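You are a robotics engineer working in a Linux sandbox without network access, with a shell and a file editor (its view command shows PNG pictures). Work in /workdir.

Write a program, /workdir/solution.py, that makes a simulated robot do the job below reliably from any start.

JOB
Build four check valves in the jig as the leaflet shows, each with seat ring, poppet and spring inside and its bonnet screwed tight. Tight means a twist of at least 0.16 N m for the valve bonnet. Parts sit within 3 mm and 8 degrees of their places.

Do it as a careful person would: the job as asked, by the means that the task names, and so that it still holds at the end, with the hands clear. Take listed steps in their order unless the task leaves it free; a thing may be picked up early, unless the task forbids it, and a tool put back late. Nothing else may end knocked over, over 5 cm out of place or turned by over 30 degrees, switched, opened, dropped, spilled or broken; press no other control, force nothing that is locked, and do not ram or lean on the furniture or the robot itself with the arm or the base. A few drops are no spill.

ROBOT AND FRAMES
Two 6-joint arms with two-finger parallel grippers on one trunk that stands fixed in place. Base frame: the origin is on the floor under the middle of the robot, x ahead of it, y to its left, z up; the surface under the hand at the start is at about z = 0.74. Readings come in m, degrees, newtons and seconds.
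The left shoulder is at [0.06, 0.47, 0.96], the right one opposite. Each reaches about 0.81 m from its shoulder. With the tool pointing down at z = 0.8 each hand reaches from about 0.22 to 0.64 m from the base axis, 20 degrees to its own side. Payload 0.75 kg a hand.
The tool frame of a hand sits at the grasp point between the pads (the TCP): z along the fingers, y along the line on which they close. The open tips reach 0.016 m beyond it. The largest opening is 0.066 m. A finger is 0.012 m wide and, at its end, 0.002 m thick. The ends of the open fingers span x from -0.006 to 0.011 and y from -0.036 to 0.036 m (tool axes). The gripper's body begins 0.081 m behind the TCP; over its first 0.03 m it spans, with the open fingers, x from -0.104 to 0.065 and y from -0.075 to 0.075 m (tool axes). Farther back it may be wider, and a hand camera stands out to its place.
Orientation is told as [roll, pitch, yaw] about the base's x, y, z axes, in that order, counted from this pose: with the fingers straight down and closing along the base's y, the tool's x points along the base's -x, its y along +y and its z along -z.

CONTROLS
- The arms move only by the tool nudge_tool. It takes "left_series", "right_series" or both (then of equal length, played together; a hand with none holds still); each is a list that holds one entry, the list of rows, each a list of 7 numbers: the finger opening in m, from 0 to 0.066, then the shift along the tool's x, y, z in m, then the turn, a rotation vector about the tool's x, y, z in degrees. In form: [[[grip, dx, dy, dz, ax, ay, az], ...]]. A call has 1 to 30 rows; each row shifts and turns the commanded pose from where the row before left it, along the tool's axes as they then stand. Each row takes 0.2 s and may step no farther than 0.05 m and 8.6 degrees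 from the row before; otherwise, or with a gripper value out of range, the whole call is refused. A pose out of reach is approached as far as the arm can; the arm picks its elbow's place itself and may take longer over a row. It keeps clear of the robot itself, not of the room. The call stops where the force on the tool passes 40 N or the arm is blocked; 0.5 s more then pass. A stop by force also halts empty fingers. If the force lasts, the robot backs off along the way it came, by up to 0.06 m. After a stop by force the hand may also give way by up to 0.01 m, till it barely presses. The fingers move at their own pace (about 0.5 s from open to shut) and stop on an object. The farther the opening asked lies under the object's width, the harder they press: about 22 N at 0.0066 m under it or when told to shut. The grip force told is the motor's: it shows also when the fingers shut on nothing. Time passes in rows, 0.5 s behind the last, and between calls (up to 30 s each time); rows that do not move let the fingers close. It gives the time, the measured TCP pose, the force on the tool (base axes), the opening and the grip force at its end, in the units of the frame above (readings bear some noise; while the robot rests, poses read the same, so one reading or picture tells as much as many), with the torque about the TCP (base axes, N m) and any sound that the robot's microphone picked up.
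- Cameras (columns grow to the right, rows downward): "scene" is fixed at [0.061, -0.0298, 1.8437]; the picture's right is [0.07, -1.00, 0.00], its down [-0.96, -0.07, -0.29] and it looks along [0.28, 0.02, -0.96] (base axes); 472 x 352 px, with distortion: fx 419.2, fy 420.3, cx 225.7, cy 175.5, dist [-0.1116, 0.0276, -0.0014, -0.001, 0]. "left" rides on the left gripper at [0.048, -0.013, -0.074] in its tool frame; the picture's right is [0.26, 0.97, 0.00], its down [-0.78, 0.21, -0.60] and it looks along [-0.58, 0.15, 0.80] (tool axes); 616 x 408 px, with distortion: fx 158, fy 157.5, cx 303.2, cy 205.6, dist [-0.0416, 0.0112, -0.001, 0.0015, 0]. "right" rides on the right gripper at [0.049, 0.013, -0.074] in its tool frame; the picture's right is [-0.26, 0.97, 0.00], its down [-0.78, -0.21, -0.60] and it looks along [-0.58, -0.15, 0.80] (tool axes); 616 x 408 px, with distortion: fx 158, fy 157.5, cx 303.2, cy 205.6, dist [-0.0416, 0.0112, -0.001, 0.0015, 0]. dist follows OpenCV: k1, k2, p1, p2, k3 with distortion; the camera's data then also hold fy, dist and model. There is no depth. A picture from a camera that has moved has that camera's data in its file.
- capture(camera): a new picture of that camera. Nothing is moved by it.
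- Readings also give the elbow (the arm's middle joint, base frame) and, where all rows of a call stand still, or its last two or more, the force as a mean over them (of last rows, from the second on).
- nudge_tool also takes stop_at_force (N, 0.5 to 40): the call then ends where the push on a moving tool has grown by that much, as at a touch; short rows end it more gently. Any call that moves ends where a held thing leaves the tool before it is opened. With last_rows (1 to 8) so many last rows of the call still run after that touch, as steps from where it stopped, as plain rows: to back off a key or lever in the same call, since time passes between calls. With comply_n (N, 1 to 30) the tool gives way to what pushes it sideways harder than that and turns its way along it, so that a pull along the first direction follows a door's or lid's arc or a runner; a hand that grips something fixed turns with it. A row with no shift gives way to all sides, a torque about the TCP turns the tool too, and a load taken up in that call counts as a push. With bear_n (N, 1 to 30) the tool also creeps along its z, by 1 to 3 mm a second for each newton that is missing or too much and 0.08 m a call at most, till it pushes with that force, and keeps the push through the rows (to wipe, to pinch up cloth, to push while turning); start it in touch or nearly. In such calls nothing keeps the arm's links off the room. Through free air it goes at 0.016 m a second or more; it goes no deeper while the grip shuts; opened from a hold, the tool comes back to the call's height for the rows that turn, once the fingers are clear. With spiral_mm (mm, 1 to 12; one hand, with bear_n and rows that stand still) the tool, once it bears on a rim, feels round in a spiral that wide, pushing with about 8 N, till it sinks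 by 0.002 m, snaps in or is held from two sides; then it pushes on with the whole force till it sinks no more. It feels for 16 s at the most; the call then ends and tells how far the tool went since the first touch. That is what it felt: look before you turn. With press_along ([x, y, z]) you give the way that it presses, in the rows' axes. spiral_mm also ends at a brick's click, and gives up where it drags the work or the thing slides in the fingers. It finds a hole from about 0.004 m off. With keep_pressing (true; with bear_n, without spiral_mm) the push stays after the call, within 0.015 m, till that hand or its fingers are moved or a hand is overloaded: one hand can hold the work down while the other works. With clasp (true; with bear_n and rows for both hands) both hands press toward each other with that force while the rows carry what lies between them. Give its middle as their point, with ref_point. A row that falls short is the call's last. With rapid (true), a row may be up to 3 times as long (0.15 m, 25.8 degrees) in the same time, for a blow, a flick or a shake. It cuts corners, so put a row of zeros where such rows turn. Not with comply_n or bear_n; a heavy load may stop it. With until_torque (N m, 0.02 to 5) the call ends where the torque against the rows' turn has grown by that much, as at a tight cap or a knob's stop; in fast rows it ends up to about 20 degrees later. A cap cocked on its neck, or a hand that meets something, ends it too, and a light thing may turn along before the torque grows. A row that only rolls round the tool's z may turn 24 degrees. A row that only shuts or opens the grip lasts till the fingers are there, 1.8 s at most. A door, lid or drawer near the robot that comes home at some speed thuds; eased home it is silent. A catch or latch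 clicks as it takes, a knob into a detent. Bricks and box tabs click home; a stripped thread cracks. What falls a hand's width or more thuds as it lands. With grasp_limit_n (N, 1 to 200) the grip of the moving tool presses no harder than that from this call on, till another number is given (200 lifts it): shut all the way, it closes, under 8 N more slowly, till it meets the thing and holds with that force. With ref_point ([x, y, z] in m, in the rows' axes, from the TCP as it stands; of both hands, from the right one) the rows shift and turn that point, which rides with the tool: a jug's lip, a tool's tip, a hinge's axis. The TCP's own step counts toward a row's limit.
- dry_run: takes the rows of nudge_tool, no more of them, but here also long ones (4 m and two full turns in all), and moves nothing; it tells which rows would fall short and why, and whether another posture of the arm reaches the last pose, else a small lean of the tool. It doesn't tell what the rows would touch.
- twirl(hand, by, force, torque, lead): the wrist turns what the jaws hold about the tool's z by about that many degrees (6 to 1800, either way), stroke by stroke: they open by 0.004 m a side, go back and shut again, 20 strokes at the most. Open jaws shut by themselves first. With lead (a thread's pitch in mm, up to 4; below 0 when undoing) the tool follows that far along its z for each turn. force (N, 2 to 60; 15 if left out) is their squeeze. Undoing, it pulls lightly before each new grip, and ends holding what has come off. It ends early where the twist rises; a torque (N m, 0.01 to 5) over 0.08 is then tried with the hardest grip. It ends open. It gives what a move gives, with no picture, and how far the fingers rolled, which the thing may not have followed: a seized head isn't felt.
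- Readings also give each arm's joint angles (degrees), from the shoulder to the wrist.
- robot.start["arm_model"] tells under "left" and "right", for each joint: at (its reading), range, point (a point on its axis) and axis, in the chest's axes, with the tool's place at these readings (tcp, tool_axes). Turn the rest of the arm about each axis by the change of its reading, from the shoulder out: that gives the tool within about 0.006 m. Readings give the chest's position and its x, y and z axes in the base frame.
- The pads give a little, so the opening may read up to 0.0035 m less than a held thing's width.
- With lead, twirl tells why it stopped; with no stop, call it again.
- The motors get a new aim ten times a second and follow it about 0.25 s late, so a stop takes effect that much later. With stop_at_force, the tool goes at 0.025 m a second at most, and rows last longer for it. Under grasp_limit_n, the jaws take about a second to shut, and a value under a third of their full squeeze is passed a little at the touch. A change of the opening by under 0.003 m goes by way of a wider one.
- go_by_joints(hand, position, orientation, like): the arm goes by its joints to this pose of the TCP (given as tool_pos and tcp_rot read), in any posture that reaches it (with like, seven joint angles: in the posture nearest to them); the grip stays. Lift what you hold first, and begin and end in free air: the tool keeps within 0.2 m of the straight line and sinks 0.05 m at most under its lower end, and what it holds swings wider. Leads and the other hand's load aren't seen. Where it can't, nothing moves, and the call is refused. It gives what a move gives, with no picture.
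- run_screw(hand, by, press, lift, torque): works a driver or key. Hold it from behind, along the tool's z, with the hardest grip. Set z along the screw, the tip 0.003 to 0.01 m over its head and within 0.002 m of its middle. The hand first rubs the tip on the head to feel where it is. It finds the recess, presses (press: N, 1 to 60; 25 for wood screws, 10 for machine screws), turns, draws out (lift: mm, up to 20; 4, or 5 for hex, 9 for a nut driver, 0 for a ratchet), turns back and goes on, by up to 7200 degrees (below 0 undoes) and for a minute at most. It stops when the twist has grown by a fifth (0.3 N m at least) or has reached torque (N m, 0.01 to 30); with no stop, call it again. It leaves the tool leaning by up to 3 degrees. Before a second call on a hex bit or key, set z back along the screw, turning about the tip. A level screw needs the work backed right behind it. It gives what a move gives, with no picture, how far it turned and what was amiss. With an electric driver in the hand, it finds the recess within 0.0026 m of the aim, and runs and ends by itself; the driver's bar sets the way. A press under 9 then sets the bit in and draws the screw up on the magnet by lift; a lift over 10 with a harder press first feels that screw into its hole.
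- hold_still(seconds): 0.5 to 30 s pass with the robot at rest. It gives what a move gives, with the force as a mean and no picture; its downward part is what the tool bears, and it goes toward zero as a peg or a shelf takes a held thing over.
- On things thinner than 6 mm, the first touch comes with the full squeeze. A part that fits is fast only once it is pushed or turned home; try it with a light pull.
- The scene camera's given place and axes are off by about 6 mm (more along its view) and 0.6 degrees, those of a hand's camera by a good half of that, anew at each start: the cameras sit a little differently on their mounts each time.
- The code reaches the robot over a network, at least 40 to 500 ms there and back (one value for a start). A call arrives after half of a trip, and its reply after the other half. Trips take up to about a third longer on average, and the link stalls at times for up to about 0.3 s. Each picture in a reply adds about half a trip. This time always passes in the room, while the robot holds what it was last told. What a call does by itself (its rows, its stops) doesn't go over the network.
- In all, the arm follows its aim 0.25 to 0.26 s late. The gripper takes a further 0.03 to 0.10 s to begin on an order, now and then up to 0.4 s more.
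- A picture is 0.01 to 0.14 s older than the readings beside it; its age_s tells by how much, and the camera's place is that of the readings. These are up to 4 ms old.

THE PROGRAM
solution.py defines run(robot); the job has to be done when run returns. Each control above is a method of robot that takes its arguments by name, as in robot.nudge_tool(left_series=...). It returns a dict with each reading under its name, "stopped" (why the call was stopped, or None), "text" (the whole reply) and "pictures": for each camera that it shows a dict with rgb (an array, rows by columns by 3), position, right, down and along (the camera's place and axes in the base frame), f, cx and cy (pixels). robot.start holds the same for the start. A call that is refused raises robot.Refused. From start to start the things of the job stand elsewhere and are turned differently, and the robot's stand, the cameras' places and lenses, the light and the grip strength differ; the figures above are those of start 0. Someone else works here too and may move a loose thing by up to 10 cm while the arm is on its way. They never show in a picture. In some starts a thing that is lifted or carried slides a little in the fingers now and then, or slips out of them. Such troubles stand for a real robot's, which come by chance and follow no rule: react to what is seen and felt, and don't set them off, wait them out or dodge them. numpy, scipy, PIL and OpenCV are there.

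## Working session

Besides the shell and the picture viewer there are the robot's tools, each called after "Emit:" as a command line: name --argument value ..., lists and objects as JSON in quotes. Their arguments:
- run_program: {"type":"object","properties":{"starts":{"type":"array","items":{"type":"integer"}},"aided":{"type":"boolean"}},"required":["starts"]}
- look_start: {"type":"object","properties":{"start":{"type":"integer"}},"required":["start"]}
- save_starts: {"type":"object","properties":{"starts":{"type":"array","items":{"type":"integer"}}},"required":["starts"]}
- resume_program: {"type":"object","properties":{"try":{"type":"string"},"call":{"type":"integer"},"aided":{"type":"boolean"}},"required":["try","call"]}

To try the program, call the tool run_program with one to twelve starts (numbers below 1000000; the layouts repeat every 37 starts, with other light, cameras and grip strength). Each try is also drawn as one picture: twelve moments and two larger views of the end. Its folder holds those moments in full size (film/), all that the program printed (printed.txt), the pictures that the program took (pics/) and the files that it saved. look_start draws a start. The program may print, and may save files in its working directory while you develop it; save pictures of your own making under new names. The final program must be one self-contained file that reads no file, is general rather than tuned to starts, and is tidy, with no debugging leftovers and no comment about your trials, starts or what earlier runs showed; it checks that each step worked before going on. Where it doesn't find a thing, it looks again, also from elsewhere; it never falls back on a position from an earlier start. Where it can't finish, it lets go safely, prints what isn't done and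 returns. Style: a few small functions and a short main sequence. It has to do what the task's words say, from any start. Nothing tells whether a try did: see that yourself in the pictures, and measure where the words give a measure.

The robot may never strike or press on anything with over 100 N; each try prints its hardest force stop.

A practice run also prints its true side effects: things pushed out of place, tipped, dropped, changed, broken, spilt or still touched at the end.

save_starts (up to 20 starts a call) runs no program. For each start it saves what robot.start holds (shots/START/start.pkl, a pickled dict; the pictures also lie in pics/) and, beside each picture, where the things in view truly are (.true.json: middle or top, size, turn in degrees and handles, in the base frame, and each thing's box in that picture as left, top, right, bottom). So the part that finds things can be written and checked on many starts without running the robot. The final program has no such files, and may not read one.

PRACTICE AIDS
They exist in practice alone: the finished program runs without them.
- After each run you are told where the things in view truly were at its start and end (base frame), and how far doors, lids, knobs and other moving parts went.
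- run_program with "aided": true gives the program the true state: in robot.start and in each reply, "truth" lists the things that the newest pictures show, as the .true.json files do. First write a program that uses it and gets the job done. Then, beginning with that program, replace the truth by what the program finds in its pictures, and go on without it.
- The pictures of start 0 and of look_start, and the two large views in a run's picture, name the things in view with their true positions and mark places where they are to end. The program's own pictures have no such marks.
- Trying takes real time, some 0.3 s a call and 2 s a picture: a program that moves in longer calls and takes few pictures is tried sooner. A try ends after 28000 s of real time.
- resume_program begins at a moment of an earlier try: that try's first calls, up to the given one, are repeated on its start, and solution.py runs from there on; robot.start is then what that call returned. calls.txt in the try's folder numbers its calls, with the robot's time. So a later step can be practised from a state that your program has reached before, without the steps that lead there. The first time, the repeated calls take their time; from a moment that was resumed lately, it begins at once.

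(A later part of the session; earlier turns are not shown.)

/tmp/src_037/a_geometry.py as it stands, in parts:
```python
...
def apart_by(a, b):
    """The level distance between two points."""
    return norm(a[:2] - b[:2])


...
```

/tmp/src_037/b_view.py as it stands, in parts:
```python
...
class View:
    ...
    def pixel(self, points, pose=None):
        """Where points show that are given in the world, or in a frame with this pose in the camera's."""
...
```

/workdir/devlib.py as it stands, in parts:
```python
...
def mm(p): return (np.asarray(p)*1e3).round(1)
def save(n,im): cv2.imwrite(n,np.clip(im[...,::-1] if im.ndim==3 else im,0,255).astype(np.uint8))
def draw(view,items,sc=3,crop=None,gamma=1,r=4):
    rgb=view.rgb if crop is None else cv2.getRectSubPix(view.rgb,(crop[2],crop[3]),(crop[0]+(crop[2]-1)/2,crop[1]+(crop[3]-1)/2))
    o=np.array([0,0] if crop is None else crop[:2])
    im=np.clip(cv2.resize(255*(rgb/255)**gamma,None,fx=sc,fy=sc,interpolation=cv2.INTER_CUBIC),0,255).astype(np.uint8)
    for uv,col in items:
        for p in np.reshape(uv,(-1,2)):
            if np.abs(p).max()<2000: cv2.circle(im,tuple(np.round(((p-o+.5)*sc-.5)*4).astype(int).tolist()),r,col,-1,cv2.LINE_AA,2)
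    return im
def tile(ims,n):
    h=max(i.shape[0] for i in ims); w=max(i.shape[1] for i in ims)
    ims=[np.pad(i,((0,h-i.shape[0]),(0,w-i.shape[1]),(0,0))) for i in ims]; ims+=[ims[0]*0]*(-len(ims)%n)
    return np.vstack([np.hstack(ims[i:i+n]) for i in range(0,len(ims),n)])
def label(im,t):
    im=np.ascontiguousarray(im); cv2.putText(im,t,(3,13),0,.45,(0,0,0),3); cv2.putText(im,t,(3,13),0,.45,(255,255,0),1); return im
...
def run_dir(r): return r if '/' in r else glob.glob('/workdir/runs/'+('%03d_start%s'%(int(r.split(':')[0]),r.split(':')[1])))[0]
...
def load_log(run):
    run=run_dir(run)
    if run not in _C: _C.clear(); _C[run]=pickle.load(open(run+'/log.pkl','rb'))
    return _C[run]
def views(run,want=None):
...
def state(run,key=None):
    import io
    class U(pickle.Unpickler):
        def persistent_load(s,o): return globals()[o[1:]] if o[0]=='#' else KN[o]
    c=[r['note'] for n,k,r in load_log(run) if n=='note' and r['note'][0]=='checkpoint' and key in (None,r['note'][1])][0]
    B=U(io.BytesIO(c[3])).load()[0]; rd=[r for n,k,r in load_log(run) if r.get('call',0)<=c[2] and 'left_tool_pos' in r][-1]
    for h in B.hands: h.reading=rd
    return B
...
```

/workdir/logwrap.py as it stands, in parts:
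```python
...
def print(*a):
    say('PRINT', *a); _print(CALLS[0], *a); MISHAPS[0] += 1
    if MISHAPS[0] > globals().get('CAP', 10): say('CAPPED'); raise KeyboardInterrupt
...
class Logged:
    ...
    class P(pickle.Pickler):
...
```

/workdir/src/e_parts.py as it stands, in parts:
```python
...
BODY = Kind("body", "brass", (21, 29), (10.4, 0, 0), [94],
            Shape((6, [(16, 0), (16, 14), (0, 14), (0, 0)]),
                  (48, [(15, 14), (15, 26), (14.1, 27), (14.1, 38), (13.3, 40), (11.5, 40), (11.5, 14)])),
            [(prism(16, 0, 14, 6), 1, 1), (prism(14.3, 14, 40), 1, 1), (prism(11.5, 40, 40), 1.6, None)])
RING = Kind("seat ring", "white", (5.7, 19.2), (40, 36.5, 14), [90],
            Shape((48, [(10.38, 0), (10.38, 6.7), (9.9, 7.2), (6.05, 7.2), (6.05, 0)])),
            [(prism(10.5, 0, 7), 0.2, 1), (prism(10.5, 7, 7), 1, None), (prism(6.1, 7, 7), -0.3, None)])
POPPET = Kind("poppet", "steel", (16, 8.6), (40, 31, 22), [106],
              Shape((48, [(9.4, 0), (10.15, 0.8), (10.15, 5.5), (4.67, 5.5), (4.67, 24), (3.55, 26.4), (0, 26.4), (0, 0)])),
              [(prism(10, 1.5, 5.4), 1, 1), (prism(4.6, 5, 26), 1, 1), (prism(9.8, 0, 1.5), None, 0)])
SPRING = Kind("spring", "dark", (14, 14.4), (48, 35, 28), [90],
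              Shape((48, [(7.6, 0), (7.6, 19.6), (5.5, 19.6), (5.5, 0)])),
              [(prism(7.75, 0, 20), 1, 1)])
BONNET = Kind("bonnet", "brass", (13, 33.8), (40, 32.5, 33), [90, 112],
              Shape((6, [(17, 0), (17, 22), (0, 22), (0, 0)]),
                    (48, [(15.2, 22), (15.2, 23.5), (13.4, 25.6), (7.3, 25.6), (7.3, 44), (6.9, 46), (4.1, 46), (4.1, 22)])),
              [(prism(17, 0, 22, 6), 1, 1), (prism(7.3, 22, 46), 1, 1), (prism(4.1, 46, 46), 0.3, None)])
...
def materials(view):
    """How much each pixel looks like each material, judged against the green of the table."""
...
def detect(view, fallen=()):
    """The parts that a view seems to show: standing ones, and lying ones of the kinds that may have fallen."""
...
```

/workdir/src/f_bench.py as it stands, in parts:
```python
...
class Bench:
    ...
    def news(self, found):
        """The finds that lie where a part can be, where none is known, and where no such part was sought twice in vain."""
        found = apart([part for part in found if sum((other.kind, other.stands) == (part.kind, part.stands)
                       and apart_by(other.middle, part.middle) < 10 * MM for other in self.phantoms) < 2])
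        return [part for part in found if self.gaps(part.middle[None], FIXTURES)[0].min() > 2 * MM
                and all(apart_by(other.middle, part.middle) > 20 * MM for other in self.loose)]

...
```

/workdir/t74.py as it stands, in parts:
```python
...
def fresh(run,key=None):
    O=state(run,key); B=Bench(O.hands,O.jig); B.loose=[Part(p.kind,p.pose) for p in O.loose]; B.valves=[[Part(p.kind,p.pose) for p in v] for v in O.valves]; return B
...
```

```bash
cd /workdir && cat logwrap.py xa.py mk.sh
```

```text
import pickle, base64, io, sys, time, traceback
np.set_printoptions(precision=4, suppress=True, linewidth=200)
LOG = []; CALLS = [globals().get('BASE', 0)]; TXT = open('log.txt', 'w'); RB = []; _print = print
def mm(p): return (np.asarray(p)*1e3).round(1)
def say(*a): _print(CALLS[0], *a, file=TXT, flush=True)
T0 = time.time(); MISHAPS = [0]
def print(*a):
    say('PRINT', *a); _print(CALLS[0], *a); MISHAPS[0] += 1
    if MISHAPS[0] > globals().get('CAP', 10): say('CAPPED'); raise KeyboardInterrupt
def note(*a): LOG.append(('note', {}, {'note': a}))
class Logged:
    def __init__(s, r):
        s.r = r; s.start = r.start; s.Refused = r.Refused; LOG.append(('start', {}, r.start)); s.truth = r.start.get('truth'); RB.append(s)
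    def __getattr__(s, n):
        def f(**k):
            if time.time()-T0 > globals().get('LIMIT', 5000): say('TIME LIMIT'); raise KeyboardInterrupt
            r = getattr(s.r, n)(**k); CALLS[0] += 1; keep = dict(r, call=CALLS[0]); s.truth = r.get('truth', s.truth)
            keep['pictures'] = {c: dict(p, rgb=None) for c, p in r.get('pictures', {}).items()}
            LOG.append((n, k, keep))
            odd = [l for l in r['text'].split('\n') if not l.startswith(('left', 'right', 'chest', 'time', 'truth', 'stops so', 'stopped'))] if n != 'capture' else []
            if odd or r['stopped']: say('   !', n, r['stopped'], str(odd)[:300])
            return r
        return f
def tr(name, p):
    T = [t for t in RB[0].truth or [] if name in t['name']]
    if not T: return ''
    t = min(T, key=lambda t: norm(np.array(t['centre'])-p))
    return 'T%s z%s tilt %s yaw %s' % (mm(np.array(t['centre'][:2])-p[:2]), mm(np.array(t['foot_top_z'])-PLATE), t['tilt'], t['yaw'])
def checkpoint(name, B, *more):
    keep = [(h.robot, h.reading) for h in B.hands]
    for h in B.hands: h.robot = h.reading = None
    class P(pickle.Pickler):
        def persistent_id(s, o): return o.name if isinstance(o, Kind) else '#'+o.__name__ if isinstance(o, type) and globals().get(o.__name__) is o and 'scipy' not in o.__module__ else None
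    f = io.BytesIO(); P(f).dump((B, *more)); note('checkpoint', name, CALLS[0], f.getvalue())
    for h, k in zip(B.hands, keep): h.robot, h.reading = k
def restore(robot):
    class U(pickle.Unpickler):
        def persistent_load(s, o): return globals()[o[1:]] if o[0]=='#' else [k for k in KINDS if k.name == o][0]
    x = U(io.BytesIO(base64.b64decode(STATE))).load()
    for h in x[0].hands: h.robot, h.reading = robot, robot.start; h.__dict__.setdefault('posture', [50, 15, 0, 80, 0, 84, 50]); h.__dict__.setdefault('origin', None); h.__dict__.setdefault('misjudged', []); h.__dict__.setdefault('trim', np.zeros(6))
    x[0].__dict__.setdefault('tight', set()); x[0].__dict__.setdefault('bumps', []); x[0].__dict__.setdefault('failures', []); x[0].__dict__.setdefault('phantoms', [])
    return x
def hook(name, before=None, after=None, owner=None):
    f = getattr(owner, name) if owner else globals().get(name)
    if f is None: return
    def g(*a, **k):
        if before: before(*a, **k)
        r = f(*a, **k)
        if after: after(r, *a, **k)
        return r
    if owner: setattr(owner, name, g)
    else: globals()[name] = g
def _desc(p): return '%s yaw %.1f tilt %.1f' % (mm(p[:3,3]), yaw_of(p), np.degrees(np.arccos(min(1, p[2,2]))))
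LAST = {}
def _tracked(r, view, kind, pose, *a, **k): note('fit', kind.name, inv(view.pose)@r[0], r[1]); LAST['share'] = r[1]
_track = track; _locate = locate
def track(view, kind, *a, **k):
    r = _track(view, kind, *a, **k)
    if not LAST.get('multi'): _tracked(r, view, kind, None)
    return r
def locate(view, kind, *a, **k):
    LAST['multi'] = True; r = _locate(view, kind, *a, **k); LAST['multi'] = False; _tracked(r, view, kind, None)
    return r
hook('track_jig', after=lambda r, *a, **k: (note('jig', r[0], r[2]), LAST.update(jig=r[2])))
hook('look', after=lambda v, h: note('view', h.side, v.pose, h.mount, v.opening), owner=Hand)
hook('survey', after=lambda r, B, *a: say('survey', [(p.kind.name[:3]+'_'*(not p.stands), *mm(p.middle[:2]).round().astype(int).tolist()) for p in B.loose], [sum(p.kind is k for p in B.loose) for k in KINDS], 'trays', trays(B)))
def trays(B): return [(*mm(p[k[1], :2]).tolist(), round(float(yaw_of(TRAY_TURNS[k[0]])), 1)) for p, v in zip(TRAY_PLACES, B.tray_votes) for k in [np.unravel_index(v.argmax(), v.shape)]]
def _g(h): return mm(at(h.load.pose, h.load.kind.grip_height*UP)-TIP)
def _over(h, place): return mm(at(h.pose, h.load.pose[:3,3])-place[:3,3])
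hook('pick', lambda B, h, p, *a: (LAST.update(c0=CALLS[0]), say(' pick', p.kind.name, h.side, tuple(int(x) for x in a), _desc(p.pose), '%.2f' % p.likeness)),
     lambda r, B, h, p, *a: say('   gripped', mm(h.width), h.read('grasp_force'), _g(h)))
hook('close_in', after=lambda r, h, p, l, hd: say('   closed in', mm(at(h.pose, TIP)-p.hold(hd)[0])))
hook('set_grip', after=lambda r, h, o: o == 0 and LAST.get('c0') and (say('   shut', mm(h.width), mm(at(h.pose, TIP))), LAST.update(c0=0)), owner=Hand)
hook('sight_loose', after=lambda r, v, p, *a: say('   loose', _desc(p.pose), '%.2f' % LAST['share'], tr(p.kind.name, p.middle)))
def _load0(h, *a, **k): LAST['load'] = h.load.pose.copy()
def _load1(r, h, *a, **k):
    d = vector(inv(LAST['load'])@h.load.pose)
    say('   load', _g(h), 'change', mm(d[:3]), np.degrees(d[3:]).round(1), '%.2f' % r, 'w', mm(h.width), tr(h.load.kind.name, at(h.pose, h.load.middle)))
hook('sight_load', _load0, _load1)
hook('sight_target', after=lambda r, B, h, n, *a, **k: (LAST.update(place=r), say('   target', mm(r[:2,3]-B.nests[n][:2,3]), '%.2f' % LAST['share'], 'jig %.2f' % LAST['jig'], 'off', mm(at(h.offset, r[:3,3])-r[:3,3]), 'AT', _over(h, r))))
hook('insert', lambda B, h, n, hd: say(' insert', n, '%.0f' % hd))
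hook('feel_in', after=lambda r, B, h, n, hd, p, e: say('   FELT', h.load.kind.name, mm(r), 'shift', mm(e[:2, 3]), 'tips %.1f' % mm(at(h.pose, TIP)[2]-PLATE), h.read('force')))
hook('lower', after=lambda r, h, g, **k: say('     lower', mm(at(h.pose, TIP)-at(g, TIP)), h.read('force')), owner=Hand)
hook('set_down', lambda B, h, p, *a: say(' set_down', mm(at(p, TIP)), 'lean %.0f heading %.0f' % (lean_of(p), heading_of(p))), lambda r, B, *a: say('   put', _desc(B.loose[-1].pose)))
hook('drag_clear', lambda B, p: say(' drag', mm(p.middle)))
def _p0(h, pt, *a): LAST.update(path=[at(h.pose, pt)], pt=pt)
hook('step', after=lambda r, h, *a: LAST['path'].append(at(h.pose, LAST['pt'])), owner=Hand)
hook('centre', _p0, lambda r, h, pt, t, w: say('     centre', ' '.join('%.1f,%.1f,%.1f' % tuple(mm(p-t)) for p in LAST['path'])), owner=Hand)
hook('sink', _p0, lambda r, h, pt, z, *a: say('     sink', ' '.join('%.1f,%.1f,%.1f' % tuple(mm(p-np.r_[LAST['path'][0][:2], z])) for p in LAST['path']), 'fz %.0f' % h.read('force')[2]), owner=Hand)
hook('wiggle', after=lambda r, h, *a: say('     wiggled', a, mm(at(h.pose, TIP)), h.read('force')), owner=Hand)
hook('settle', before=lambda h, *a, **k: LAST.update(c=CALLS[0]), after=lambda r, h, g, *a, **k: CALLS[0]-LAST['c'] > 4 and say('     settle', r, CALLS[0]-LAST['c'], mm(at(h.pose, TIP)-at(g, TIP))), owner=Hand)
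hook('confirm', after=lambda r, B, k, n, *a, **kw: say('   CONFIRM', k.name, n, r and _desc(inv(B.nests[n])@B.valves[n][-1].pose), '%.2f' % LAST['share'], tr(k.name, B.nests[n][:3,3]+.03*UP)))
hook('sight_placed', after=lambda r, B, h, k, n, *a: say('   placed', k.name, n, r is not None and _desc(inv(B.nests[n])@r), '%.2f' % LAST['share']))
hook('search', after=lambda r, B, *a: say('searched', [B.missing(k) for k in KINDS], [(p.kind.name[:3], *mm(p.middle[:2]).round().astype(int).tolist(), round(p.likeness, 2), p.stands) for p in B.loose[-2:]]))
hook('plan_strokes', after=lambda r, B, n: say(' strokes', n, r[0].side, r[1:]))
hook('twist', after=lambda r, h: say('   twist %.2f' % r, 'w', mm(h.read('gripper_width')), 'hd %.1f' % heading_of(h.pose)))
hook('stir', lambda B, h, n: say(' STIR', h.side, n))
hook('pull_upright', lambda B, h, n: say(' PULL', h.side, n))
hook('look_closely', after=lambda r, B, h, p: say(' closely', h.side, mm(p[:2]), [(q.kind.name[:3]+'_'*(not q.stands), round(q.likeness, 2)) for q in r if apart_by(q.middle, p) < .03]))
if globals().get('NOSCREW'): screw = lambda B, n: None
DONE = []
_persist = persist
def persist(B, step, *d):
    key = ' '.join([step.__name__.replace('g', 'survey') if step.__name__ == 'g' else step.__name__]+[getattr(x, 'name', str(x)) for x in d])
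    if globals().get('SKIP') and not DONE and key != SKIP: return
    if globals().get('STOP') and key.startswith(STOP): raise KeyboardInterrupt
    DONE.append(key); say('STEP', key, 't=%.0f' % max(h.reading['time_s'] for h in B.hands)); checkpoint(key, B)
    return _persist(B, step, *d)
if globals().get('SKIP'):
    set_up = lambda hands: restore(RB[0])[0]
    _init = Hand.__init__
    Hand.__init__ = lambda s, *a: None
_run = run
def run(robot):
    t = time.time()
    try: _run(Logged(robot))
    except KeyboardInterrupt: pass
    except Exception:
        say(traceback.format_exc()); raise
    finally:
        pickle.dump(LOG, open('log.pkl', 'wb')); say('END real %.0f s' % (time.time()-t))
CAP=5; NOSCREW=1; LIMIT=1700
PUSH=[0]
_fi=feel_in
def feel_in(B,h,n,hd,place,shift):
    return _fi(B,h,n,hd,place,frame(at(frame(turn=np.radians(hd)*UP),[PUSH[0],0,0]))@shift)
def build(bench):
    persist(bench, survey)
    if abs(bench.jig[0,3]-.575)<.02: persist(bench, clear_behind_jig)
    order=np.argsort([abs(nest[1, 3]) for nest in bench.nests])[:3]
    for n in order: persist(bench, fit, BODY, n)
    for i,n in enumerate(order):
        bench.valves[n]+=[Part(k,bench.valves[n][0].pose@frame(k.seat*UP)) for k in KINDS[1:4]]
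        PUSH[0]=[0,3*MM,3.5*MM][i]
        persist(bench, fit, BONNET, n)
#!/bin/bash
# mk.sh [run step]: development build, optionally resuming at a step of an earlier run
cd /workdir; cat src/[a-y]_*.py > solution.py
if [ -n "$1" ]; then python - "$1" "$2" <<'P'
import sys,pickle,base64
L=pickle.load(open(sys.argv[1]+'/log.pkl','rb'))
c=[r['note'] for n,k,r in L if n=='note' and r['note'][:2]==('checkpoint',sys.argv[2])][-1]
open('solution.py','a').write('\nSTATE=%r\nSKIP=%r\nBASE=%d\n'%(base64.b64encode(c[3]).decode(),c[1],c[2])); print('resume at call',c[2])
P
fi
[ -n "$EXP" ] && cat $EXP >> solution.py
cat logwrap.py >> solution.py
```

```bash
cd /workdir && for s in 28 29 32 30 31 13 35 34; do echo "== $s"; grep -E "survey \[|closely|FELT bonnet|CONFIRM bonnet|PULL|PRINT|STEP fit bonnet|END" runs/039_start$s/log.txt | sed -E 's/survey \[.*\)\] /survey /' | cut -c1-190; done
```

```text
== 28
56 survey [4, 4, 4, 4, 4] trays [(-48.0, -256.5, 0.0), (-64.0, 254.5, -3.0)]
166 STEP fit bonnet 2 t=331
194    FELT bonnet [-2.   1.1 32.8] shift [-2.3  1.4] tips 45.0 [-0.7  1.   5. ]
197    CONFIRM bonnet 2 [ 0.1  0.7 31.7] yaw 8.6 tilt 0.0 0.70 T[-32.1 242.8] z[-8. 38.] tilt 0 yaw -36.0
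197 STEP fit bonnet 1 t=387
227    FELT bonnet [ 0.9  0.9 33.9] shift [-0.8 -0.9] tips 45.6 [-2.6 -3.8  4.4]
230    CONFIRM bonnet 1 [ 0.3  0.2 33.5] yaw -4.3 tilt 0.0 0.78 T[-31.7 306.8] z[-8. 38.] tilt 0 yaw -36.0
230 STEP fit bonnet 3 t=452
262    FELT bonnet [-0.1 -0.9 34.1] shift [-2.5  1.6] tips 45.6 [-14.9  14.8   2.7]
265    CONFIRM bonnet 3 [-0.2  0.8 33. ] yaw 10.0 tilt 0.0 0.67 T[-32.5 178.8] z[-8. 38.] tilt 0 yaw -36.0
267 END real 454 s
== 29
57  closely right [ 571.6 -188.3] [('pop', 0.92)]
57 survey [4, 4, 4, 4, 4] trays [(-48.0, -258.5, 1.5), (-52.0, 254.5, 0.0)]
148 STEP fit bonnet 2 t=273
176    FELT bonnet [-1.2 -0.6 33.5] shift [-1.2  0.4] tips 45.1 [-2.5  1.3  5.8]
179    CONFIRM bonnet 2 [ 0.1  0.  32.9] yaw 8.8 tilt 0.0 0.70 
179 STEP fit bonnet 1 t=324
212    FELT bonnet [-0.1  1.3 33.7] shift [-0.8 -1.1] tips 46.7 [ 6.   7.3 13.7]
215    CONFIRM bonnet 1 [ 0.6  0.1 32.4] yaw -4.9 tilt 0.0 0.70 T[ 73.  147.8] z[-12.  34.] tilt 0 yaw -105.0
215 STEP fit bonnet 3 t=388
245    FELT bonnet [ 2.4 -4.2 40.8] shift [-1.4  0.4] tips 52.9 [ 3.7 -4.9  7. ]
256    FELT bonnet [-0.7 -1.1 34.3] shift [-2.5  1.7] tips 46.2 [ 4.7 -4.2  9.2]
259    CONFIRM bonnet 3 [ 0.1  0.4 31.6] yaw 10.6 tilt 0.0 0.67 T[71.9 19.8] z[-12.  34.] tilt 0 yaw -105.0
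261 END real 442 s
== 32
61  closely left [351.  368.1] [('bod', 0.89), ('bon', 0.9)]
61 survey [4, 4, 4, 4, 4] trays [(-46.0, -244.5, -4.5), (-50.0, 254.5, 0.0)]
97 PRINT trying again: the body is no longer where it was
166 STEP fit bonnet 2 t=298
190    FELT bonnet [-1.6  0.6 33.2] shift [-1.9  1.1] tips 45.3 [-15.9  17.9   0.7]
193    CONFIRM bonnet 2 [-0.4  0.3 31.6] yaw 20.1 tilt 0.0 0.71 
193 STEP fit bonnet 1 t=347
226    FELT bonnet [ 2.   2.1 34.6] shift [-0.7 -0.7] tips 47.7 [-4.5 -4.   6.3]
229    CONFIRM bonnet 1 [ 0.1  0.1 32.7] yaw 48.9 tilt 0.0 0.74 
229 STEP fit bonnet 3 t=413
260    FELT bonnet [ 0.7 -0.9 34.1] shift [-1.9  1.6] tips 45.7 [-6.7  7.1  3. ]
263    CONFIRM bonnet 3 [ 0.   0.1 32.9] yaw 7.9 tilt 0.0 0.72 
265 END real 444 s
== 30
57  closely right [ 564.7 -139.9] []
63  closely left [594.9 107.8] [('pop', np.float32(0.8))]
66  closely left [594.7 374.5] []
72  closely right [ 670.  -184.8] []
102  closely left [415.8 430.7] [('bod', 0.86), ('bon', 0.84)]
126 survey [4, 4, 4, 4, 4] trays [(-48.0, -256.5, 0.0), (-48.0, 254.5, 0.0)]
181 PRINT trying again: stopped in row 11 (right hand): the held thing left the tool; the commanded pose is now the measured one
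186  closely right [429.5 -51.7] [('bod', 0.92), ('bod_', 0.73), ('spr', 0.64), ('bon', 0.82)]
246 STEP fit bonnet 1 t=456
273    FELT bonnet [-0.5 -0.3 33. ] shift [-1.2  0.8] tips 45.3 [ 2.  -1.6  5.6]
276    CONFIRM bonnet 1 [ 0.2  0.5 31.5] yaw 8.0 tilt 0.0 0.76 T[-1.4  0.8] z[32. 78.] tilt 0 yaw 39.0
276 STEP fit bonnet 0 t=502
311    FELT bonnet [ 0.5  0.2 36.7] shift [-1.  -1.4] tips 48.5 [ 9.6  7.4 10.3]
314    CONFIRM bonnet 0 [ 0.2  0.8 33.6] yaw 50.7 tilt 0.0 0.82 T[-1.1 64.8] z[32. 78.] tilt 0 yaw 39.0
314 STEP fit bonnet 2 t=573
346    FELT bonnet [ 0.5 -0.9 32.8] shift [-1.3  0.7] tips 45.1 [-6.8  5.   4.5]
349    CONFIRM bonnet 2 [-0.2  0.1 33.1] yaw 15.1 tilt 0.0 0.80 
351 END real 578 s
== 31
54 survey [4, 4, 4, 4, 4] trays [(-50.0, -256.5, 0.0), (-50.0, 254.5, 0.0)]
72 PRINT trying again: stopped in row 11 (left hand): the held thing left the tool; the commanded pose is now the measured one
77  closely left [575.8 103.8] [('bod', 0.97), ('bon', 0.88)]
82 PRINT trying again: the body is no longer where it was
86  closely left [398.4 -37. ] []
186 STEP fit bonnet 1 t=316
218    FELT bonnet [ 0.1 -0.1 33.2] shift [-0.5 -0.1] tips 45.7 [-5.3  7.   4.3]
221    CONFIRM bonnet 1 [-0.2  0.7 31.6] yaw 9.4 tilt 0.0 0.78 
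221 STEP fit bonnet 0 t=365
258    FELT bonnet [ 1.4 -3.1 34.5] shift [-0.5  0.3] tips 46.4 [-0.6  2.5  6.5]
271    FELT bonnet [ 0.8 -1.3 35.6] shift [-1.2  1.8] tips 47.3 [-16.3  15.4   3.2]
274    CONFIRM bonnet 0 [-0.6  0.1 32.9] yaw 53.9 tilt 0.0 0.72 
274 STEP fit bonnet 2 t=453
308    FELT bonnet [ 1.3 -1.3 33.2] shift [-0.4  0.1] tips 45.2 [ 6.7 -5.3 12. ]
311    CONFIRM bonnet 2 [-0.2  0.3 33.1] yaw 10.5 tilt 0.0 0.73 
313 END real 494 s
== 13
59  closely left [339.3 363.7] [('bod', 0.88), ('bon', 0.9)]
59 survey [4, 4, 4, 4, 4] trays [(-48.0, -258.5, 0.0), (-52.0, 254.5, 0.0)]
166 STEP fit bonnet 2 t=333
182 PRINT trying again: stopped in row 12 (left hand): the held thing left the tool; the commanded pose is now the measured one
187  closely left [358.1  51.2] []
220    FELT bonnet [ 0.6  0.  33.3] shift [-0.1  1. ] tips 47.5 [-13.8  16.8   2.8]
223    CONFIRM bonnet 2 [ 0.5  0.6 32.3] yaw 4.9 tilt 0.0 0.77 
223 STEP fit bonnet 1 t=435
252    FELT bonnet [ 0.1 -0.4 33.1] shift [-1.  -1.8] tips 51.3 [-11.9 -12.    4.6]
255    CONFIRM bonnet 1 [-0.1 -0.2 32.4] yaw 51.1 tilt 0.0 0.80 
255 STEP fit bonnet 3 t=498
290    FELT bonnet [ 1.  -2.  34.3] shift [-0.1  1.1] tips 47.3 [-2.9  1.2  7.6]
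293    CONFIRM bonnet 3 [-0.2  0.6 32.5] yaw 5.1 tilt 0.0 0.71 
295 END real 521 s
== 35
59  closely left [347.2  79.1] []
62  closely left [346.2 214.9] []
65  closely left [434.5  59.4] []
70  closely right [ 428.9 -529.8] [('spr', np.float32(0.68))]
97  closely right [ 678.1 -319.3] []
104  closely left [489.3  58.2] []
135  closely left [599.   59.2] []
135 survey [4, 4, 4, 3, 4] trays [(-50.0, -256.5, 0.0), (-50.0, 254.5, 0.0)]
184 PRINT trying again: stopped in row 10 (right hand): the held thing left the tool; the commanded pose is now the measured one
189  closely right [327.   -9.4] [('bod', 0.92), ('bod_', 0.74), ('spr_', 0.59), ('spr', 0.63), ('spr_', 0.56), ('bon', 0.84)]
192  closely right [280.   40.6] []
195  closely right [287.  -89.4] []
198  closely right [377.   -9.4] []
228  closely left [584.5  38. ] [('sea', np.float32(0.55))]
231  closely left [348.1  78.7] []
234  closely left [487.3  57.9] []
240  closely right [ 429.1 -530.5] [('spr', np.float32(0.67)), ('spr_', 0.67)]
267  closely right [ 678.1 -319.3] []
273  closely left [351.9 222.5] []
276  closely left [424.   57.2] []
279  closely left [593.1  61.7] []
307  closely right [ 541.3 -262.1] []
312  closely left [561.7 335.7] [('bon', 0.89)]
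315  closely left [463.4  18.3] [('bod', 0.92), ('sea', np.float32(0.56)), ('spr_', 0.58), ('bon', 0.87)]
322  closely right [ 612.5 -580.4] [('spr', 0.56), ('spr_', 0.61), ('spr_', 0.64)]
322 survey [3, 4, 4, 3, 4] trays [(-50.0, -256.5, 0.0), (-50.0, 254.5, 0.0)]
339 PRINT trying again: stopped in row 12 (right hand): the held thing left the tool; the commanded pose is now the measured one
344  closely right [405.5  -3.4] [('bod', 0.92), ('bod_', 0.74), ('spr', np.float32(0.61)), ('bon', 0.86)]
347  closely right [335.5  46.6] []
350  closely right [365.5 -83.4] []
353  closely right [455.5  -3.4] [('spr_', 0.58)]
384  closely left [487.5  58.5] []
390  closely right [ 429.3 -534.7] [('spr', np.float32(0.63)), ('spr_', 0.67)]
395  closely left [353.   70.4] []
398  closely left [351.8 221.7] []
425  closely right [ 569.2 -543.5] [('spr_', 0.57)]
428  closely right [ 682.2 -318.7] []
434  closely left [430.5  56.3] []
437  closely left [469.    6.2] [('sea', np.float32(0.56)), ('spr_', 0.56)]
465  closely right [ 542.7 -261.1] []
471  closely left [594.5  57.8] []
478  closely right [ 740.9 -325. ] []
484  closely left [609.9 454.2] []
484 survey [3, 4, 4, 3, 4] trays [(-50.0, -256.5, 0.0), (-50.0, 254.5, 0.0)]
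561 STEP fit bonnet 3 t=1245
590    FELT bonnet [-1.7  0.8 33.3] shift [-0.9  1.1] tips 45.7 [ 5.7 -7.4  6.2]
593    CONFIRM bonnet 3 [ 0.2 -0.2 32.8] yaw 10.0 tilt 0.0 0.78 
593 STEP fit bonnet 2 t=1303
612 PRINT trying again: stopped in row 11 (right hand): the held thing left the tool; the commanded pose is now the measured one
617  closely right [373.6  87.9] [('bod', 0.81), ('bon', 0.86), ('bon_', 0.76), ('bon_', 0.77)]
651    FELT bonnet [ 1.3  1.9 34.9] shift [-1.1 -0.6] tips 45.6 [8.5 5.7 6. ]
654    CONFIRM bonnet 2 [ 0.3  0.1 33. ] yaw 44.8 tilt 0.0 0.76 
654 STEP fit bonnet 1 t=1411
721    FELT bonnet [ 3.8  4.2 39.6] shift [-0.8 -0.3] tips 52.0 [15.4  8.7 10.2]
734    FELT bonnet [ 1.4  2.1 34.4] shift [-1.9 -1.6] tips 46.6 [12.2  6.2  8.2]
737    CONFIRM bonnet 1 [ 0.1  0.1 33. ] yaw -10.3 tilt 0.0 0.74 
739 END real 1552 s
== 34
54 survey [4, 4, 4, 4, 4] trays [(-50.0, -256.5, 0.0), (-60.0, 294.5, 3.0)]
154 STEP fit bonnet 3 t=290
187    FELT bonnet [-1.1  0.8 33.5] shift [-1.7  0.5] tips 44.5 [-10.5  11.3   4.8]
190    CONFIRM bonnet 3 [-0.5 -0.1 32.2] yaw 23.8 tilt 0.0 0.73 
190 STEP fit bonnet 2 t=352
219    FELT bonnet [-0.1  0.9 33.1] shift [-1.2 -0.3] tips 45.2 [15.8 13.6  6.4]
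222    CONFIRM bonnet 2 [ 0.   0.1 33. ] yaw 41.1 tilt 0.0 0.73 
222 STEP fit bonnet 1 t=412
258    FELT bonnet [ 1.7  2.6 34.2] shift [-1.1 -0.5] tips 45.2 [2.3 0.1 3.4]
272    FELT bonnet [ 3.3  4.  42.8] shift [-2.1 -1.9] tips 53.4 [7.1 3.7 6.1]
282    FELT bonnet [ 3.7  5.2 42.8] shift [-0.1  0.9] tips 53.0 [5.  2.2 6. ]
292    FELT bonnet [ 4.1  5.2 43.3] shift [-2.3  0.3] tips 53.2 [5.8 1.5 5.9]
301    FELT bonnet [ 4.9  5.3 42.8] shift [ 0.1 -1.4] tips 52.8 [6.7 4.6 9.2]
312    FELT bonnet [ 4.4  5.5 43. ] shift [-1.1 -0.5] tips 52.2 [7.9 3.8 8.4]
312 PRINT trying again: the bonnet does not go in
350 PRINT trying again: there is no room to set the bonnet down
387 PRINT trying again: there is no room to set the bonnet down
414 PRINT trying again: there is no room to set the bonnet down
448 PRINT trying again: the right arm did not get where it was sent
464 PRINT trying again: the way is out of the right arm's reach
464 END real 883 s
```

```bash
cd /workdir && cat devlib.py | head -80; grep -E "survey \[" runs/039_start35/log.txt | head -1; ls runs | tail -14; grep -hE "PULL|STIR|CONFIRM" runs/038*/log.txt | cut -c1-150 | head -20
```

```text
import glob,pickle,json,sys,time
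for _f in sorted(glob.glob('/workdir/src/[a-y]_*.py')): exec(compile(open(_f).read(),_f,'exec'))
np.set_printoptions(precision=4,suppress=True,linewidth=200)
def mm(p): return (np.asarray(p)*1e3).round(1)
def save(n,im): cv2.imwrite(n,np.clip(im[...,::-1] if im.ndim==3 else im,0,255).astype(np.uint8))
def draw(view,items,sc=3,crop=None,gamma=1,r=4):
    rgb=view.rgb if crop is None else cv2.getRectSubPix(view.rgb,(crop[2],crop[3]),(crop[0]+(crop[2]-1)/2,crop[1]+(crop[3]-1)/2))
    o=np.array([0,0] if crop is None else crop[:2])
    im=np.clip(cv2.resize(255*(rgb/255)**gamma,None,fx=sc,fy=sc,interpolation=cv2.INTER_CUBIC),0,255).astype(np.uint8)
    for uv,col in items:
        for p in np.reshape(uv,(-1,2)):
            if np.abs(p).max()<2000: cv2.circle(im,tuple(np.round(((p-o+.5)*sc-.5)*4).astype(int).tolist()),r,col,-1,cv2.LINE_AA,2)
    return im
def tile(ims,n):
    h=max(i.shape[0] for i in ims); w=max(i.shape[1] for i in ims)
    ims=[np.pad(i,((0,h-i.shape[0]),(0,w-i.shape[1]),(0,0))) for i in ims]; ims+=[ims[0]*0]*(-len(ims)%n)
    return np.vstack([np.hstack(ims[i:i+n]) for i in range(0,len(ims),n)])
def label(im,t):
    im=np.ascontiguousarray(im); cv2.putText(im,t,(3,13),0,.45,(0,0,0),3); cv2.putText(im,t,(3,13),0,.45,(255,255,0),1); return im
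KN={k.name:k for k in KINDS}
class Fake:
    def __init__(s,start): s.start=start
def run_dir(r): return r if '/' in r else glob.glob('/workdir/runs/'+('%03d_start%s'%(int(r.split(':')[0]),r.split(':')[1])))[0]
_C={}
def load_log(run):
    run=run_dir(run)
    if run not in _C: _C.clear(); _C[run]=pickle.load(open(run+'/log.pkl','rb'))
    return _C[run]
def views(run,want=None):
    L=load_log(run); reading=None
    cs=[r['call'] for n,k,r in L if n=='capture']; files=dict(zip(cs,sorted(glob.glob(run_dir(run)+'/pics/*.png'),key=lambda f:int(f.split('/')[-1].split('_')[0]))[-len(cs):]))
    for i,(n,k,r) in enumerate(L):
        if 'left_tool_pos' in r: reading=r
        if n=='capture' and (want is None or r['call'] in want):
            ns=[]
            for m,_,q in L[i+1:i+200]:
                if m!='note': break
                ns.append(q['note'])
            p=r['pictures'][k['camera']]; vn=[x for x in ns if x[0]=='view']
            if not vn: continue
            _,side,pose,mount,opening=vn[0]; v=View(dict(p,rgb=cv2.imdecode(p['rgb'],1) if p['rgb'] is not None else cv2.imread(files[r['call']])[...,::-1].copy()),pose); v.picture=p
            v.side,v.mount,v.opening,v.notes,v.call,v.truth,v.reading=side,mount,opening,ns,r['call'],r.get('truth'),reading
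            Hand.hide_fingers(v,v); yield v
def overlay(v):
    it=[]; best={}
    for n in v.notes:
        if n[0]=='fit' and (n[1] not in best or n[3]>best[n[1]][3]-.03): best[n[1]]=n
        if n[0]=='jig': it.append((v.pixel(jig_edges(v,n[1])[:,:3],n[1]),(0,0,255)))
    for n in best.values():
        e,o=KN[n[1]].shape.seen_from(inv(n[2])[:3,3]); it.append((v.pixel(e[:,:3],n[2]),(255,0,0)))
    return it
def state(run,key=None):
    import io
    class U(pickle.Unpickler):
        def persistent_load(s,o): return globals()[o[1:]] if o[0]=='#' else KN[o]
    c=[r['note'] for n,k,r in load_log(run) if n=='note' and r['note'][0]=='checkpoint' and key in (None,r['note'][1])][0]
    B=U(io.BytesIO(c[3])).load()[0]; rd=[r for n,k,r in load_log(run) if r.get('call',0)<=c[2] and 'left_tool_pos' in r][-1]
    for h in B.hands: h.reading=rd
    return B
def crops(items,mode='co',n=6):
    ims=[]
    for run,calls in items:
        for v in views(run,set(calls)):
            it=overlay(v) if 'o' in mode else []
            if 'f' in mode: im=draw(v,it,1,r=2)
            else:
                u=v.pixel(TIP,inv(v.mount)); im=draw(v,it,2.2,(int(u[0])-55,int(u[1])-100,110,130),r=3)
            ims.append(label(im,'%s %d %s'%(run,v.call,' '.join('%.2f'%n[-1] for n in v.notes if n[0] in('fit','jig'))[:30])))
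    save('v/a.png',tile(ims,min(len(ims),n)))
def track_of(run,name,near,rad=.15):
    """print changes in the truth of things of this name"""
    seen={}
    for n,k,r in load_log(run):
        for t in r.get('truth') or []:
            if name in t['name'] and norm(np.array(t['centre'][:2])-near)<rad:
                key=(tuple(np.round(np.array(t['centre'])/.003)),round(t['tilt']/10))
                if key not in seen: seen[key]=1; print(r.get('call'),n,mm(t['centre']),t['tilt'],t['yaw'])
def big(items,n=4,w=170,h=150,sc=2.0,ov=True):
    ims=[]
    for run,calls in items:
135 survey [('sea', 410, -408), ('sea', 678, -364), ('sea', 570, -260), ('pop', 380, -118), ('pop', 559, -412), ('pop', 430, -242), ('sea', 600, -144), ('bod', 439, -117), ('bod', 392, 21), ('bon', 607, 20), ('pop', 374, -192), ('bod', 452, 40), ('bod', 323, 1), ('bon', 729, 254), ('spr', 744, -390), ('bon', 368, 106), ('bon', 573, 319), ('spr', 516, -480), ('spr', 679, -407)] [4, 4, 4, 3, 4] trays [(-50.0, -256.5, 0.0), (-50.0, 254.5, 0.0)]
037_start32
037_start33
037_start34
037_start35
037_start36
038_start1
039_start13
039_start28
039_start29
039_start30
039_start31
039_start32
039_start34
039_start35grep: runs/038*/log.txt: No such file or directory
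```

```bash
cd /workdir && sed -n 80,100p devlib.py; ls runs/038_start1; python - <<'P'
from devlib import *
L=load_log('39:35')
S={}
for n,k,r in L:
    for t in r.get('truth') or []:
        if 'spring' in t['name']: S.setdefault((t['name'],tuple(np.round(np.array(t['centre'])*100))),(r.get('call'),t))
for k,v in S.items(): print(v[0],v[1]['name'],mm(v[1]['centre']),v[1]['tilt'])
P
```

```text
    for run,calls in items:
        for v in views(run,set(calls)):
            u=v.pixel(TIP,inv(v.mount)); ims.append(label(draw(v,overlay(v) if ov else [],sc,(int(u[0])-w//2,int(u[1])-h+35,w,h),r=3),'%s %d'%(run,v.call)))
    save('v/a.png',tile(ims,n))
calls.txt
dry.pkl
film
film.png
pics
printed.txt
solution.py
None valve spring [ 417. -535.  750.] 0
None valve spring [ 672. -414.  750.] 0
None valve spring [ 507. -485.  750.] 0
None valve spring [ 738. -396.  750.] 0
```

```bash
cd /workdir && python - <<'P'
from devlib import *
ims=[]
for v in views('39:35',{70,240,390}):
    u=v.pixel(np.array([.425,-.531,.75]))
    ims.append(label(draw(v,[],5,(int(u[0])-40,int(u[1])-45,80,80)),str(v.call)))
    f=[p for p in detect(v) if apart_by(p.middle,np.array([.425,-.531]))<.03]; print(v.call,[(p.kind.name,round(float(p.likeness),2)) for p in f])
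    m=materials(v)['dark']; v.rgb=np.dstack([m*255]*3); ims.append(draw(v,[],5,(int(u[0])-40,int(u[1])-45,80,80)))
save('v/a.png',tile(ims[:4],4))
P
```

```text
70 [('spring', 0.68)]
240 [('spring', 0.67)]
390 [('spring', 0.63)]
```

View /workdir/v/a.png

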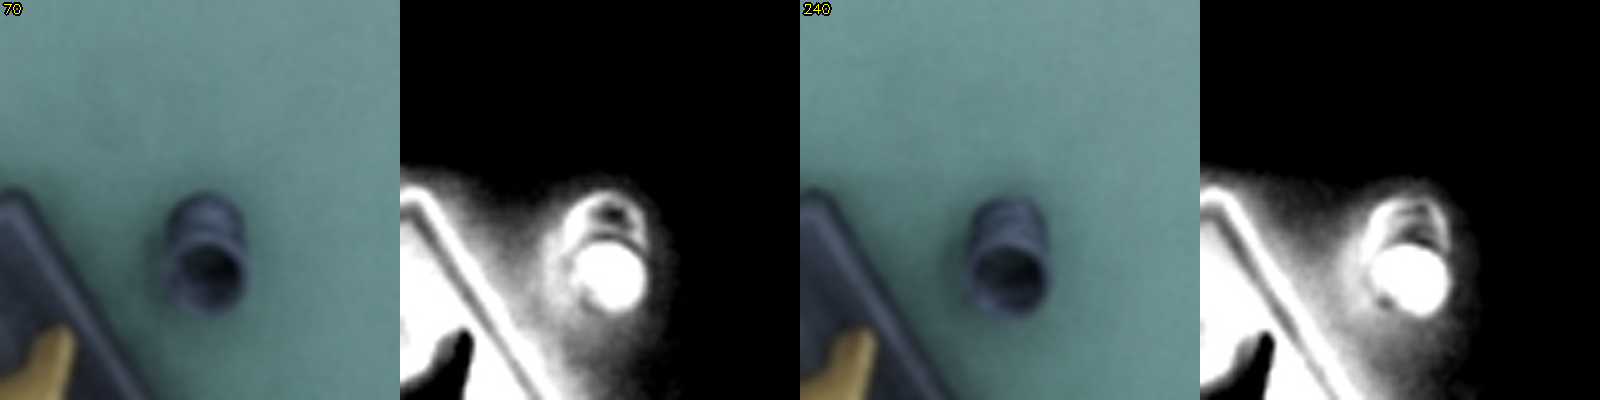

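```bash
cd /workdir && cat t111.py; grep -n '"dark"' src/*.py | cut -c1-120
```

```text
from devlib import *
from t74 import fresh
from multiprocessing import Pool
extra={'37:30':[('poppet',np.array([.591,.107]))],'37:35':[('spring',np.array([.421,-.531]))]}
def one(run):
    B=fresh(run); c0=[int(l.split()[0]) for l in open(run_dir(run)+'/log.txt') if 'STEP' in l][:2]; t=time.time()
    V=list(views(run,set(range(c0[0],c0[1]+1))))[:10]; known=[(p.kind.name,p.middle) for p in state(run,'clear_behind_jig').loose]+extra.get(run,[])
    found=sum([detect(v) for v in V],[]); t=(time.time()-t)/10
    B.loose=[]; B.notice(apart(found))
    d=lambda p:'%s%s %.2f@%d,%d'%(p.kind.name[:3],'_'*(not p.stands),p.likeness,*mm(at(inv(B.station),p.middle))[:2])
    true=lambda p:any(nm==p.kind.name and apart_by(m,p.middle)<.015 for nm,m in known)
    out='%s %s %.1fs extra[%s] weak[%s] doubtful[%s]'%(run,[4-B.missing(k) for k in KINDS],t,' '.join(d(p) for p in B.loose if not true(p)),' '.join(d(p) for p in B.loose if p.likeness<.8),' '.join(d(p)+'T'*true(p) for p in [p for p in B.news(found) if B.missing(p.kind)>0][:4]))
    return out
    f2=apart(sum([detect(v,KINDS) for v in V[1::3]],[]))
    return out+' lying[%s]'%' '.join(d(p)+'!'*(not B.is_new(p)) for p in f2 if not p.stands and p.likeness>.76 and B.gaps(p.middle[None],FIXTURES)[0].min()>2*MM)
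if __name__=='__main__':
    with Pool(2) as P:
        for o in P.imap(one,['37:%d'%s for s in range(25,37)]+['27:%d'%s for s in range(13,25)]): print(o)
src/e_parts.py:35:SPRING = Kind("spring", "dark", (14, 14.4), (48, 35, 28), [90],
src/e_parts.py:110:            "dark": ramp(np.maximum(r * 0.8, b), 0.85, 0.45), "mat": ramp(np.minimum(r, g) - 1.5 * np
src/g_steps.py:396:    pose, dark = body @ frame(SPRING.seat * UP), np.minimum(maps["dark"] + 0.3, 1) * (maps["brass"] <
```

```bash
cd /workdir && cat t74.py | head -20; cat > t120.py <<'P'
from devlib import *
import devlib
from t74 import fresh
from multiprocessing import Pool
extra={'37:30':[('poppet',np.array([.591,.107]))],'37:35':[('spring',np.array([.426,-.531]))]}
m0=materials
def ramp(v,a,b): return np.clip((v-a)/(b-a),0,1)
def variant(k):
    def f(view):
        M=m0(view)
        r,g,b=np.moveaxis(view.rgb+1,2,0)
        table=(g>1.12*r)&(g>.95*b)&(b>.9*r)&(g>50)&(view.hidden==0)
        green=np.median(view.rgb[table],0) if table.sum()>500 else np.float32([115,150,150])
        r,g,b=np.moveaxis((view.rgb+1)/green,2,0)
        if k==1: M['dark']=ramp(g-2*(b-g),.7,.35)*ramp(r,1.2,.9)
        if k==2: M['dark']=ramp(g-1.5*(b-g).clip(0),.75,.4)*ramp(r,1.1,.8)
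        if k==3: M['dark']=ramp(g-3*(b-g).clip(0),.6,.25)*ramp(r,1.1,.8)
        return M
    return f
devlib.KINDS=[SPRING]
def one(run):
    devlib.KINDS=(BODY,RING,POPPET,SPRING,BONNET)
    B=fresh(run); c0=[int(l.split()[0]) for l in open(run_dir(run)+'/log.txt') if 'STEP' in l][:2]
    V=list(views(run,set(range(c0[0],c0[1]+1))))[:10]; K=[(p.kind.name,p.middle) for p in state(run,'clear_behind_jig').loose]+extra.get(run,[])
    known=[m for nm,m in K if nm=='spring']; other=[m for nm,m in K if nm!='spring']
    devlib.KINDS=[SPRING]; out=run
    for k in range(4):
        devlib.materials=variant(k); found=sum([detect(v) for v in V],[]); B.loose=[]; N=B.news(found)
        t=[max([p.likeness for p in N if apart_by(p.middle,m)<.015],default=0) for m in known]
        f=[p.likeness for p in N if all(apart_by(p.middle,m)>.02 for m in known+other)]
        out+=' | %.2f %.2f f%.2f'%(min(t),np.mean(t),max(f,default=0))
    return out
if __name__=='__main__':
    with Pool(2) as P:
        for o in P.imap(one,['37:%d'%s for s in range(25,37)]+['27:%d'%s for s in range(13,25)]): print(o)
P
time python t120.py
```

```text
from devlib import *
from multiprocessing import Pool
def fresh(run,key=None):
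    O=state(run,key); B=Bench(O.hands,O.jig); B.loose=[Part(p.kind,p.pose) for p in O.loose]; B.valves=[[Part(p.kind,p.pose) for p in v] for v in O.valves]; return B
def trays(B): return [(*mm(p[k[1], :2]).tolist(), round(float(yaw_of(TRAY_TURNS[k[0]])), 1)) for p, v in zip(TRAY_PLACES, B.tray_votes) for k in [np.unravel_index(v.argmax(), v.shape)]]
def one(s):
    run='27:%d'%s; B=fresh(run); c0=[int(l.split()[0]) for l in open(run_dir(run)+'/log.txt') if 'STEP' in l][:2]; found=[]; t=time.time(); n=0
    for v in views(run,set(range(c0[0],c0[1]+1))):
        B.notice_trays(v); found+=detect(v); n+=1
        if n==10: break
    B.notice(apart(found)); out='%d trays %s votes %s counts %s %.1fs'%(s,trays(B),B.tray_votes.max((1,2)).round(),[4-B.missing(k) for k in KINDS],time.time()-t)
    t=time.time()
    for p in B.loose:
        w=plan(B,[p],1 if p.middle[1]<0 else 2)
        c=None if w is None else taking(B,w[0],p,w[2])[HEADINGS==w[3]][0]
        if w is None or c>9: out+='\n    %s %s %s'%(p.kind.name,mm(p.middle),w and (w[0].side,w[2],int(w[3]),round(c,1)))
    return out+' %.1fs'%((time.time()-t)/20)
if __name__=='__main__':
    with Pool(2) as P:
        for o in P.map(one,range(13,25)): print(o)
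37:25 | 0.79 0.88 f0.70 | 0.00 0.70 f0.63 | 0.00 0.70 f0.63 | 0.00 0.69 f0.61
37:26 | 0.80 0.87 f0.58 | 0.00 0.66 f0.66 | 0.00 0.66 f0.62 | 0.00 0.66 f0.64
37:27 | 0.90 0.92 f0.65 | 0.00 0.23 f0.64 | 0.00 0.24 f0.63 | 0.00 0.23 f0.63
37:28 | 0.86 0.89 f0.61 | 0.00 0.48 f0.64 | 0.00 0.47 f0.63 | 0.00 0.47 f0.64
37:29 | 0.93 0.94 f0.66 | 0.95 0.96 f0.65 | 0.96 0.97 f0.66 | 0.94 0.95 f0.63
37:30 | 0.70 0.88 f0.63 | 0.00 0.72 f0.66 | 0.00 0.72 f0.63 | 0.00 0.71 f0.67
37:31 | 0.89 0.92 f0.63 | 0.00 0.48 f0.64 | 0.00 0.49 f0.62 | 0.00 0.47 f0.63
37:32 | 0.89 0.94 f0.65 | 0.00 0.71 f0.62 | 0.00 0.72 f0.60 | 0.00 0.70 f0.62
37:33 | 0.87 0.90 f0.64 | 0.00 0.24 f0.72 | 0.00 0.24 f0.71 | 0.00 0.23 f0.71
37:34 | 0.89 0.92 f0.60 | 0.93 0.95 f0.73 | 0.94 0.96 f0.74 | 0.90 0.92 f0.73
37:35 | 0.58 0.81 f0.66 | 0.78 0.90 f0.70 | 0.76 0.90 f0.74 | 0.80 0.89 f0.68
37:36 | 0.86 0.92 f0.70 | 0.00 0.48 f0.66 | 0.00 0.49 f0.72 | 0.00 0.48 f0.64
27:13 | 0.69 0.86 f0.59 | 0.00 0.70 f0.64 | 0.00 0.70 f0.61 | 0.00 0.70 f0.63
27:14 | 0.87 0.91 f0.67 | 0.00 0.71 f0.62 | 0.00 0.72 f0.66 | 0.00 0.69 f0.57
27:15 | 0.90 0.93 f0.64 | 0.00 0.71 f0.63 | 0.00 0.72 f0.62 | 0.00 0.70 f0.62
27:16 | 0.68 0.84 f0.70 | 0.00 0.47 f0.79 | 0.00 0.63 f0.74 | 0.00 0.46 f0.87
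27:17 | 0.87 0.91 f0.67 | 0.00 0.71 f0.68 | 0.00 0.72 f0.65 | 0.00 0.70 f0.67
27:18 | 0.65 0.87 f0.60 | 0.00 0.71 f0.70 | 0.00 0.72 f0.72 | 0.00 0.69 f0.68
27:19 | 0.92 0.93 f0.58 | 0.00 0.71 f0.76 | 0.00 0.72 f0.76 | 0.00 0.69 f0.75
27:20 | 0.73 0.88 f0.60 | 0.00 0.68 f0.60 | 0.00 0.68 f0.60 | 0.00 0.67 f0.58
27:21 | 0.78 0.88 f0.58 | 0.00 0.47 f0.68 | 0.00 0.47 f0.65 | 0.00 0.47 f0.65
27:22 | 0.88 0.92 f0.69 | 0.00 0.71 f0.65 | 0.00 0.72 f0.65 | 0.00 0.70 f0.63
27:23 | 0.87 0.91 f0.74 | 0.00 0.71 f0.72 | 0.00 0.72 f0.74 | 0.00 0.70 f0.71
27:24 | 0.86 0.91 f0.58 | 0.00 0.71 f0.64 | 0.00 0.72 f0.61 | 0.00 0.69 f0.62
real	1m23.574s
user	2m34.978s
sys	0m8.550s
```

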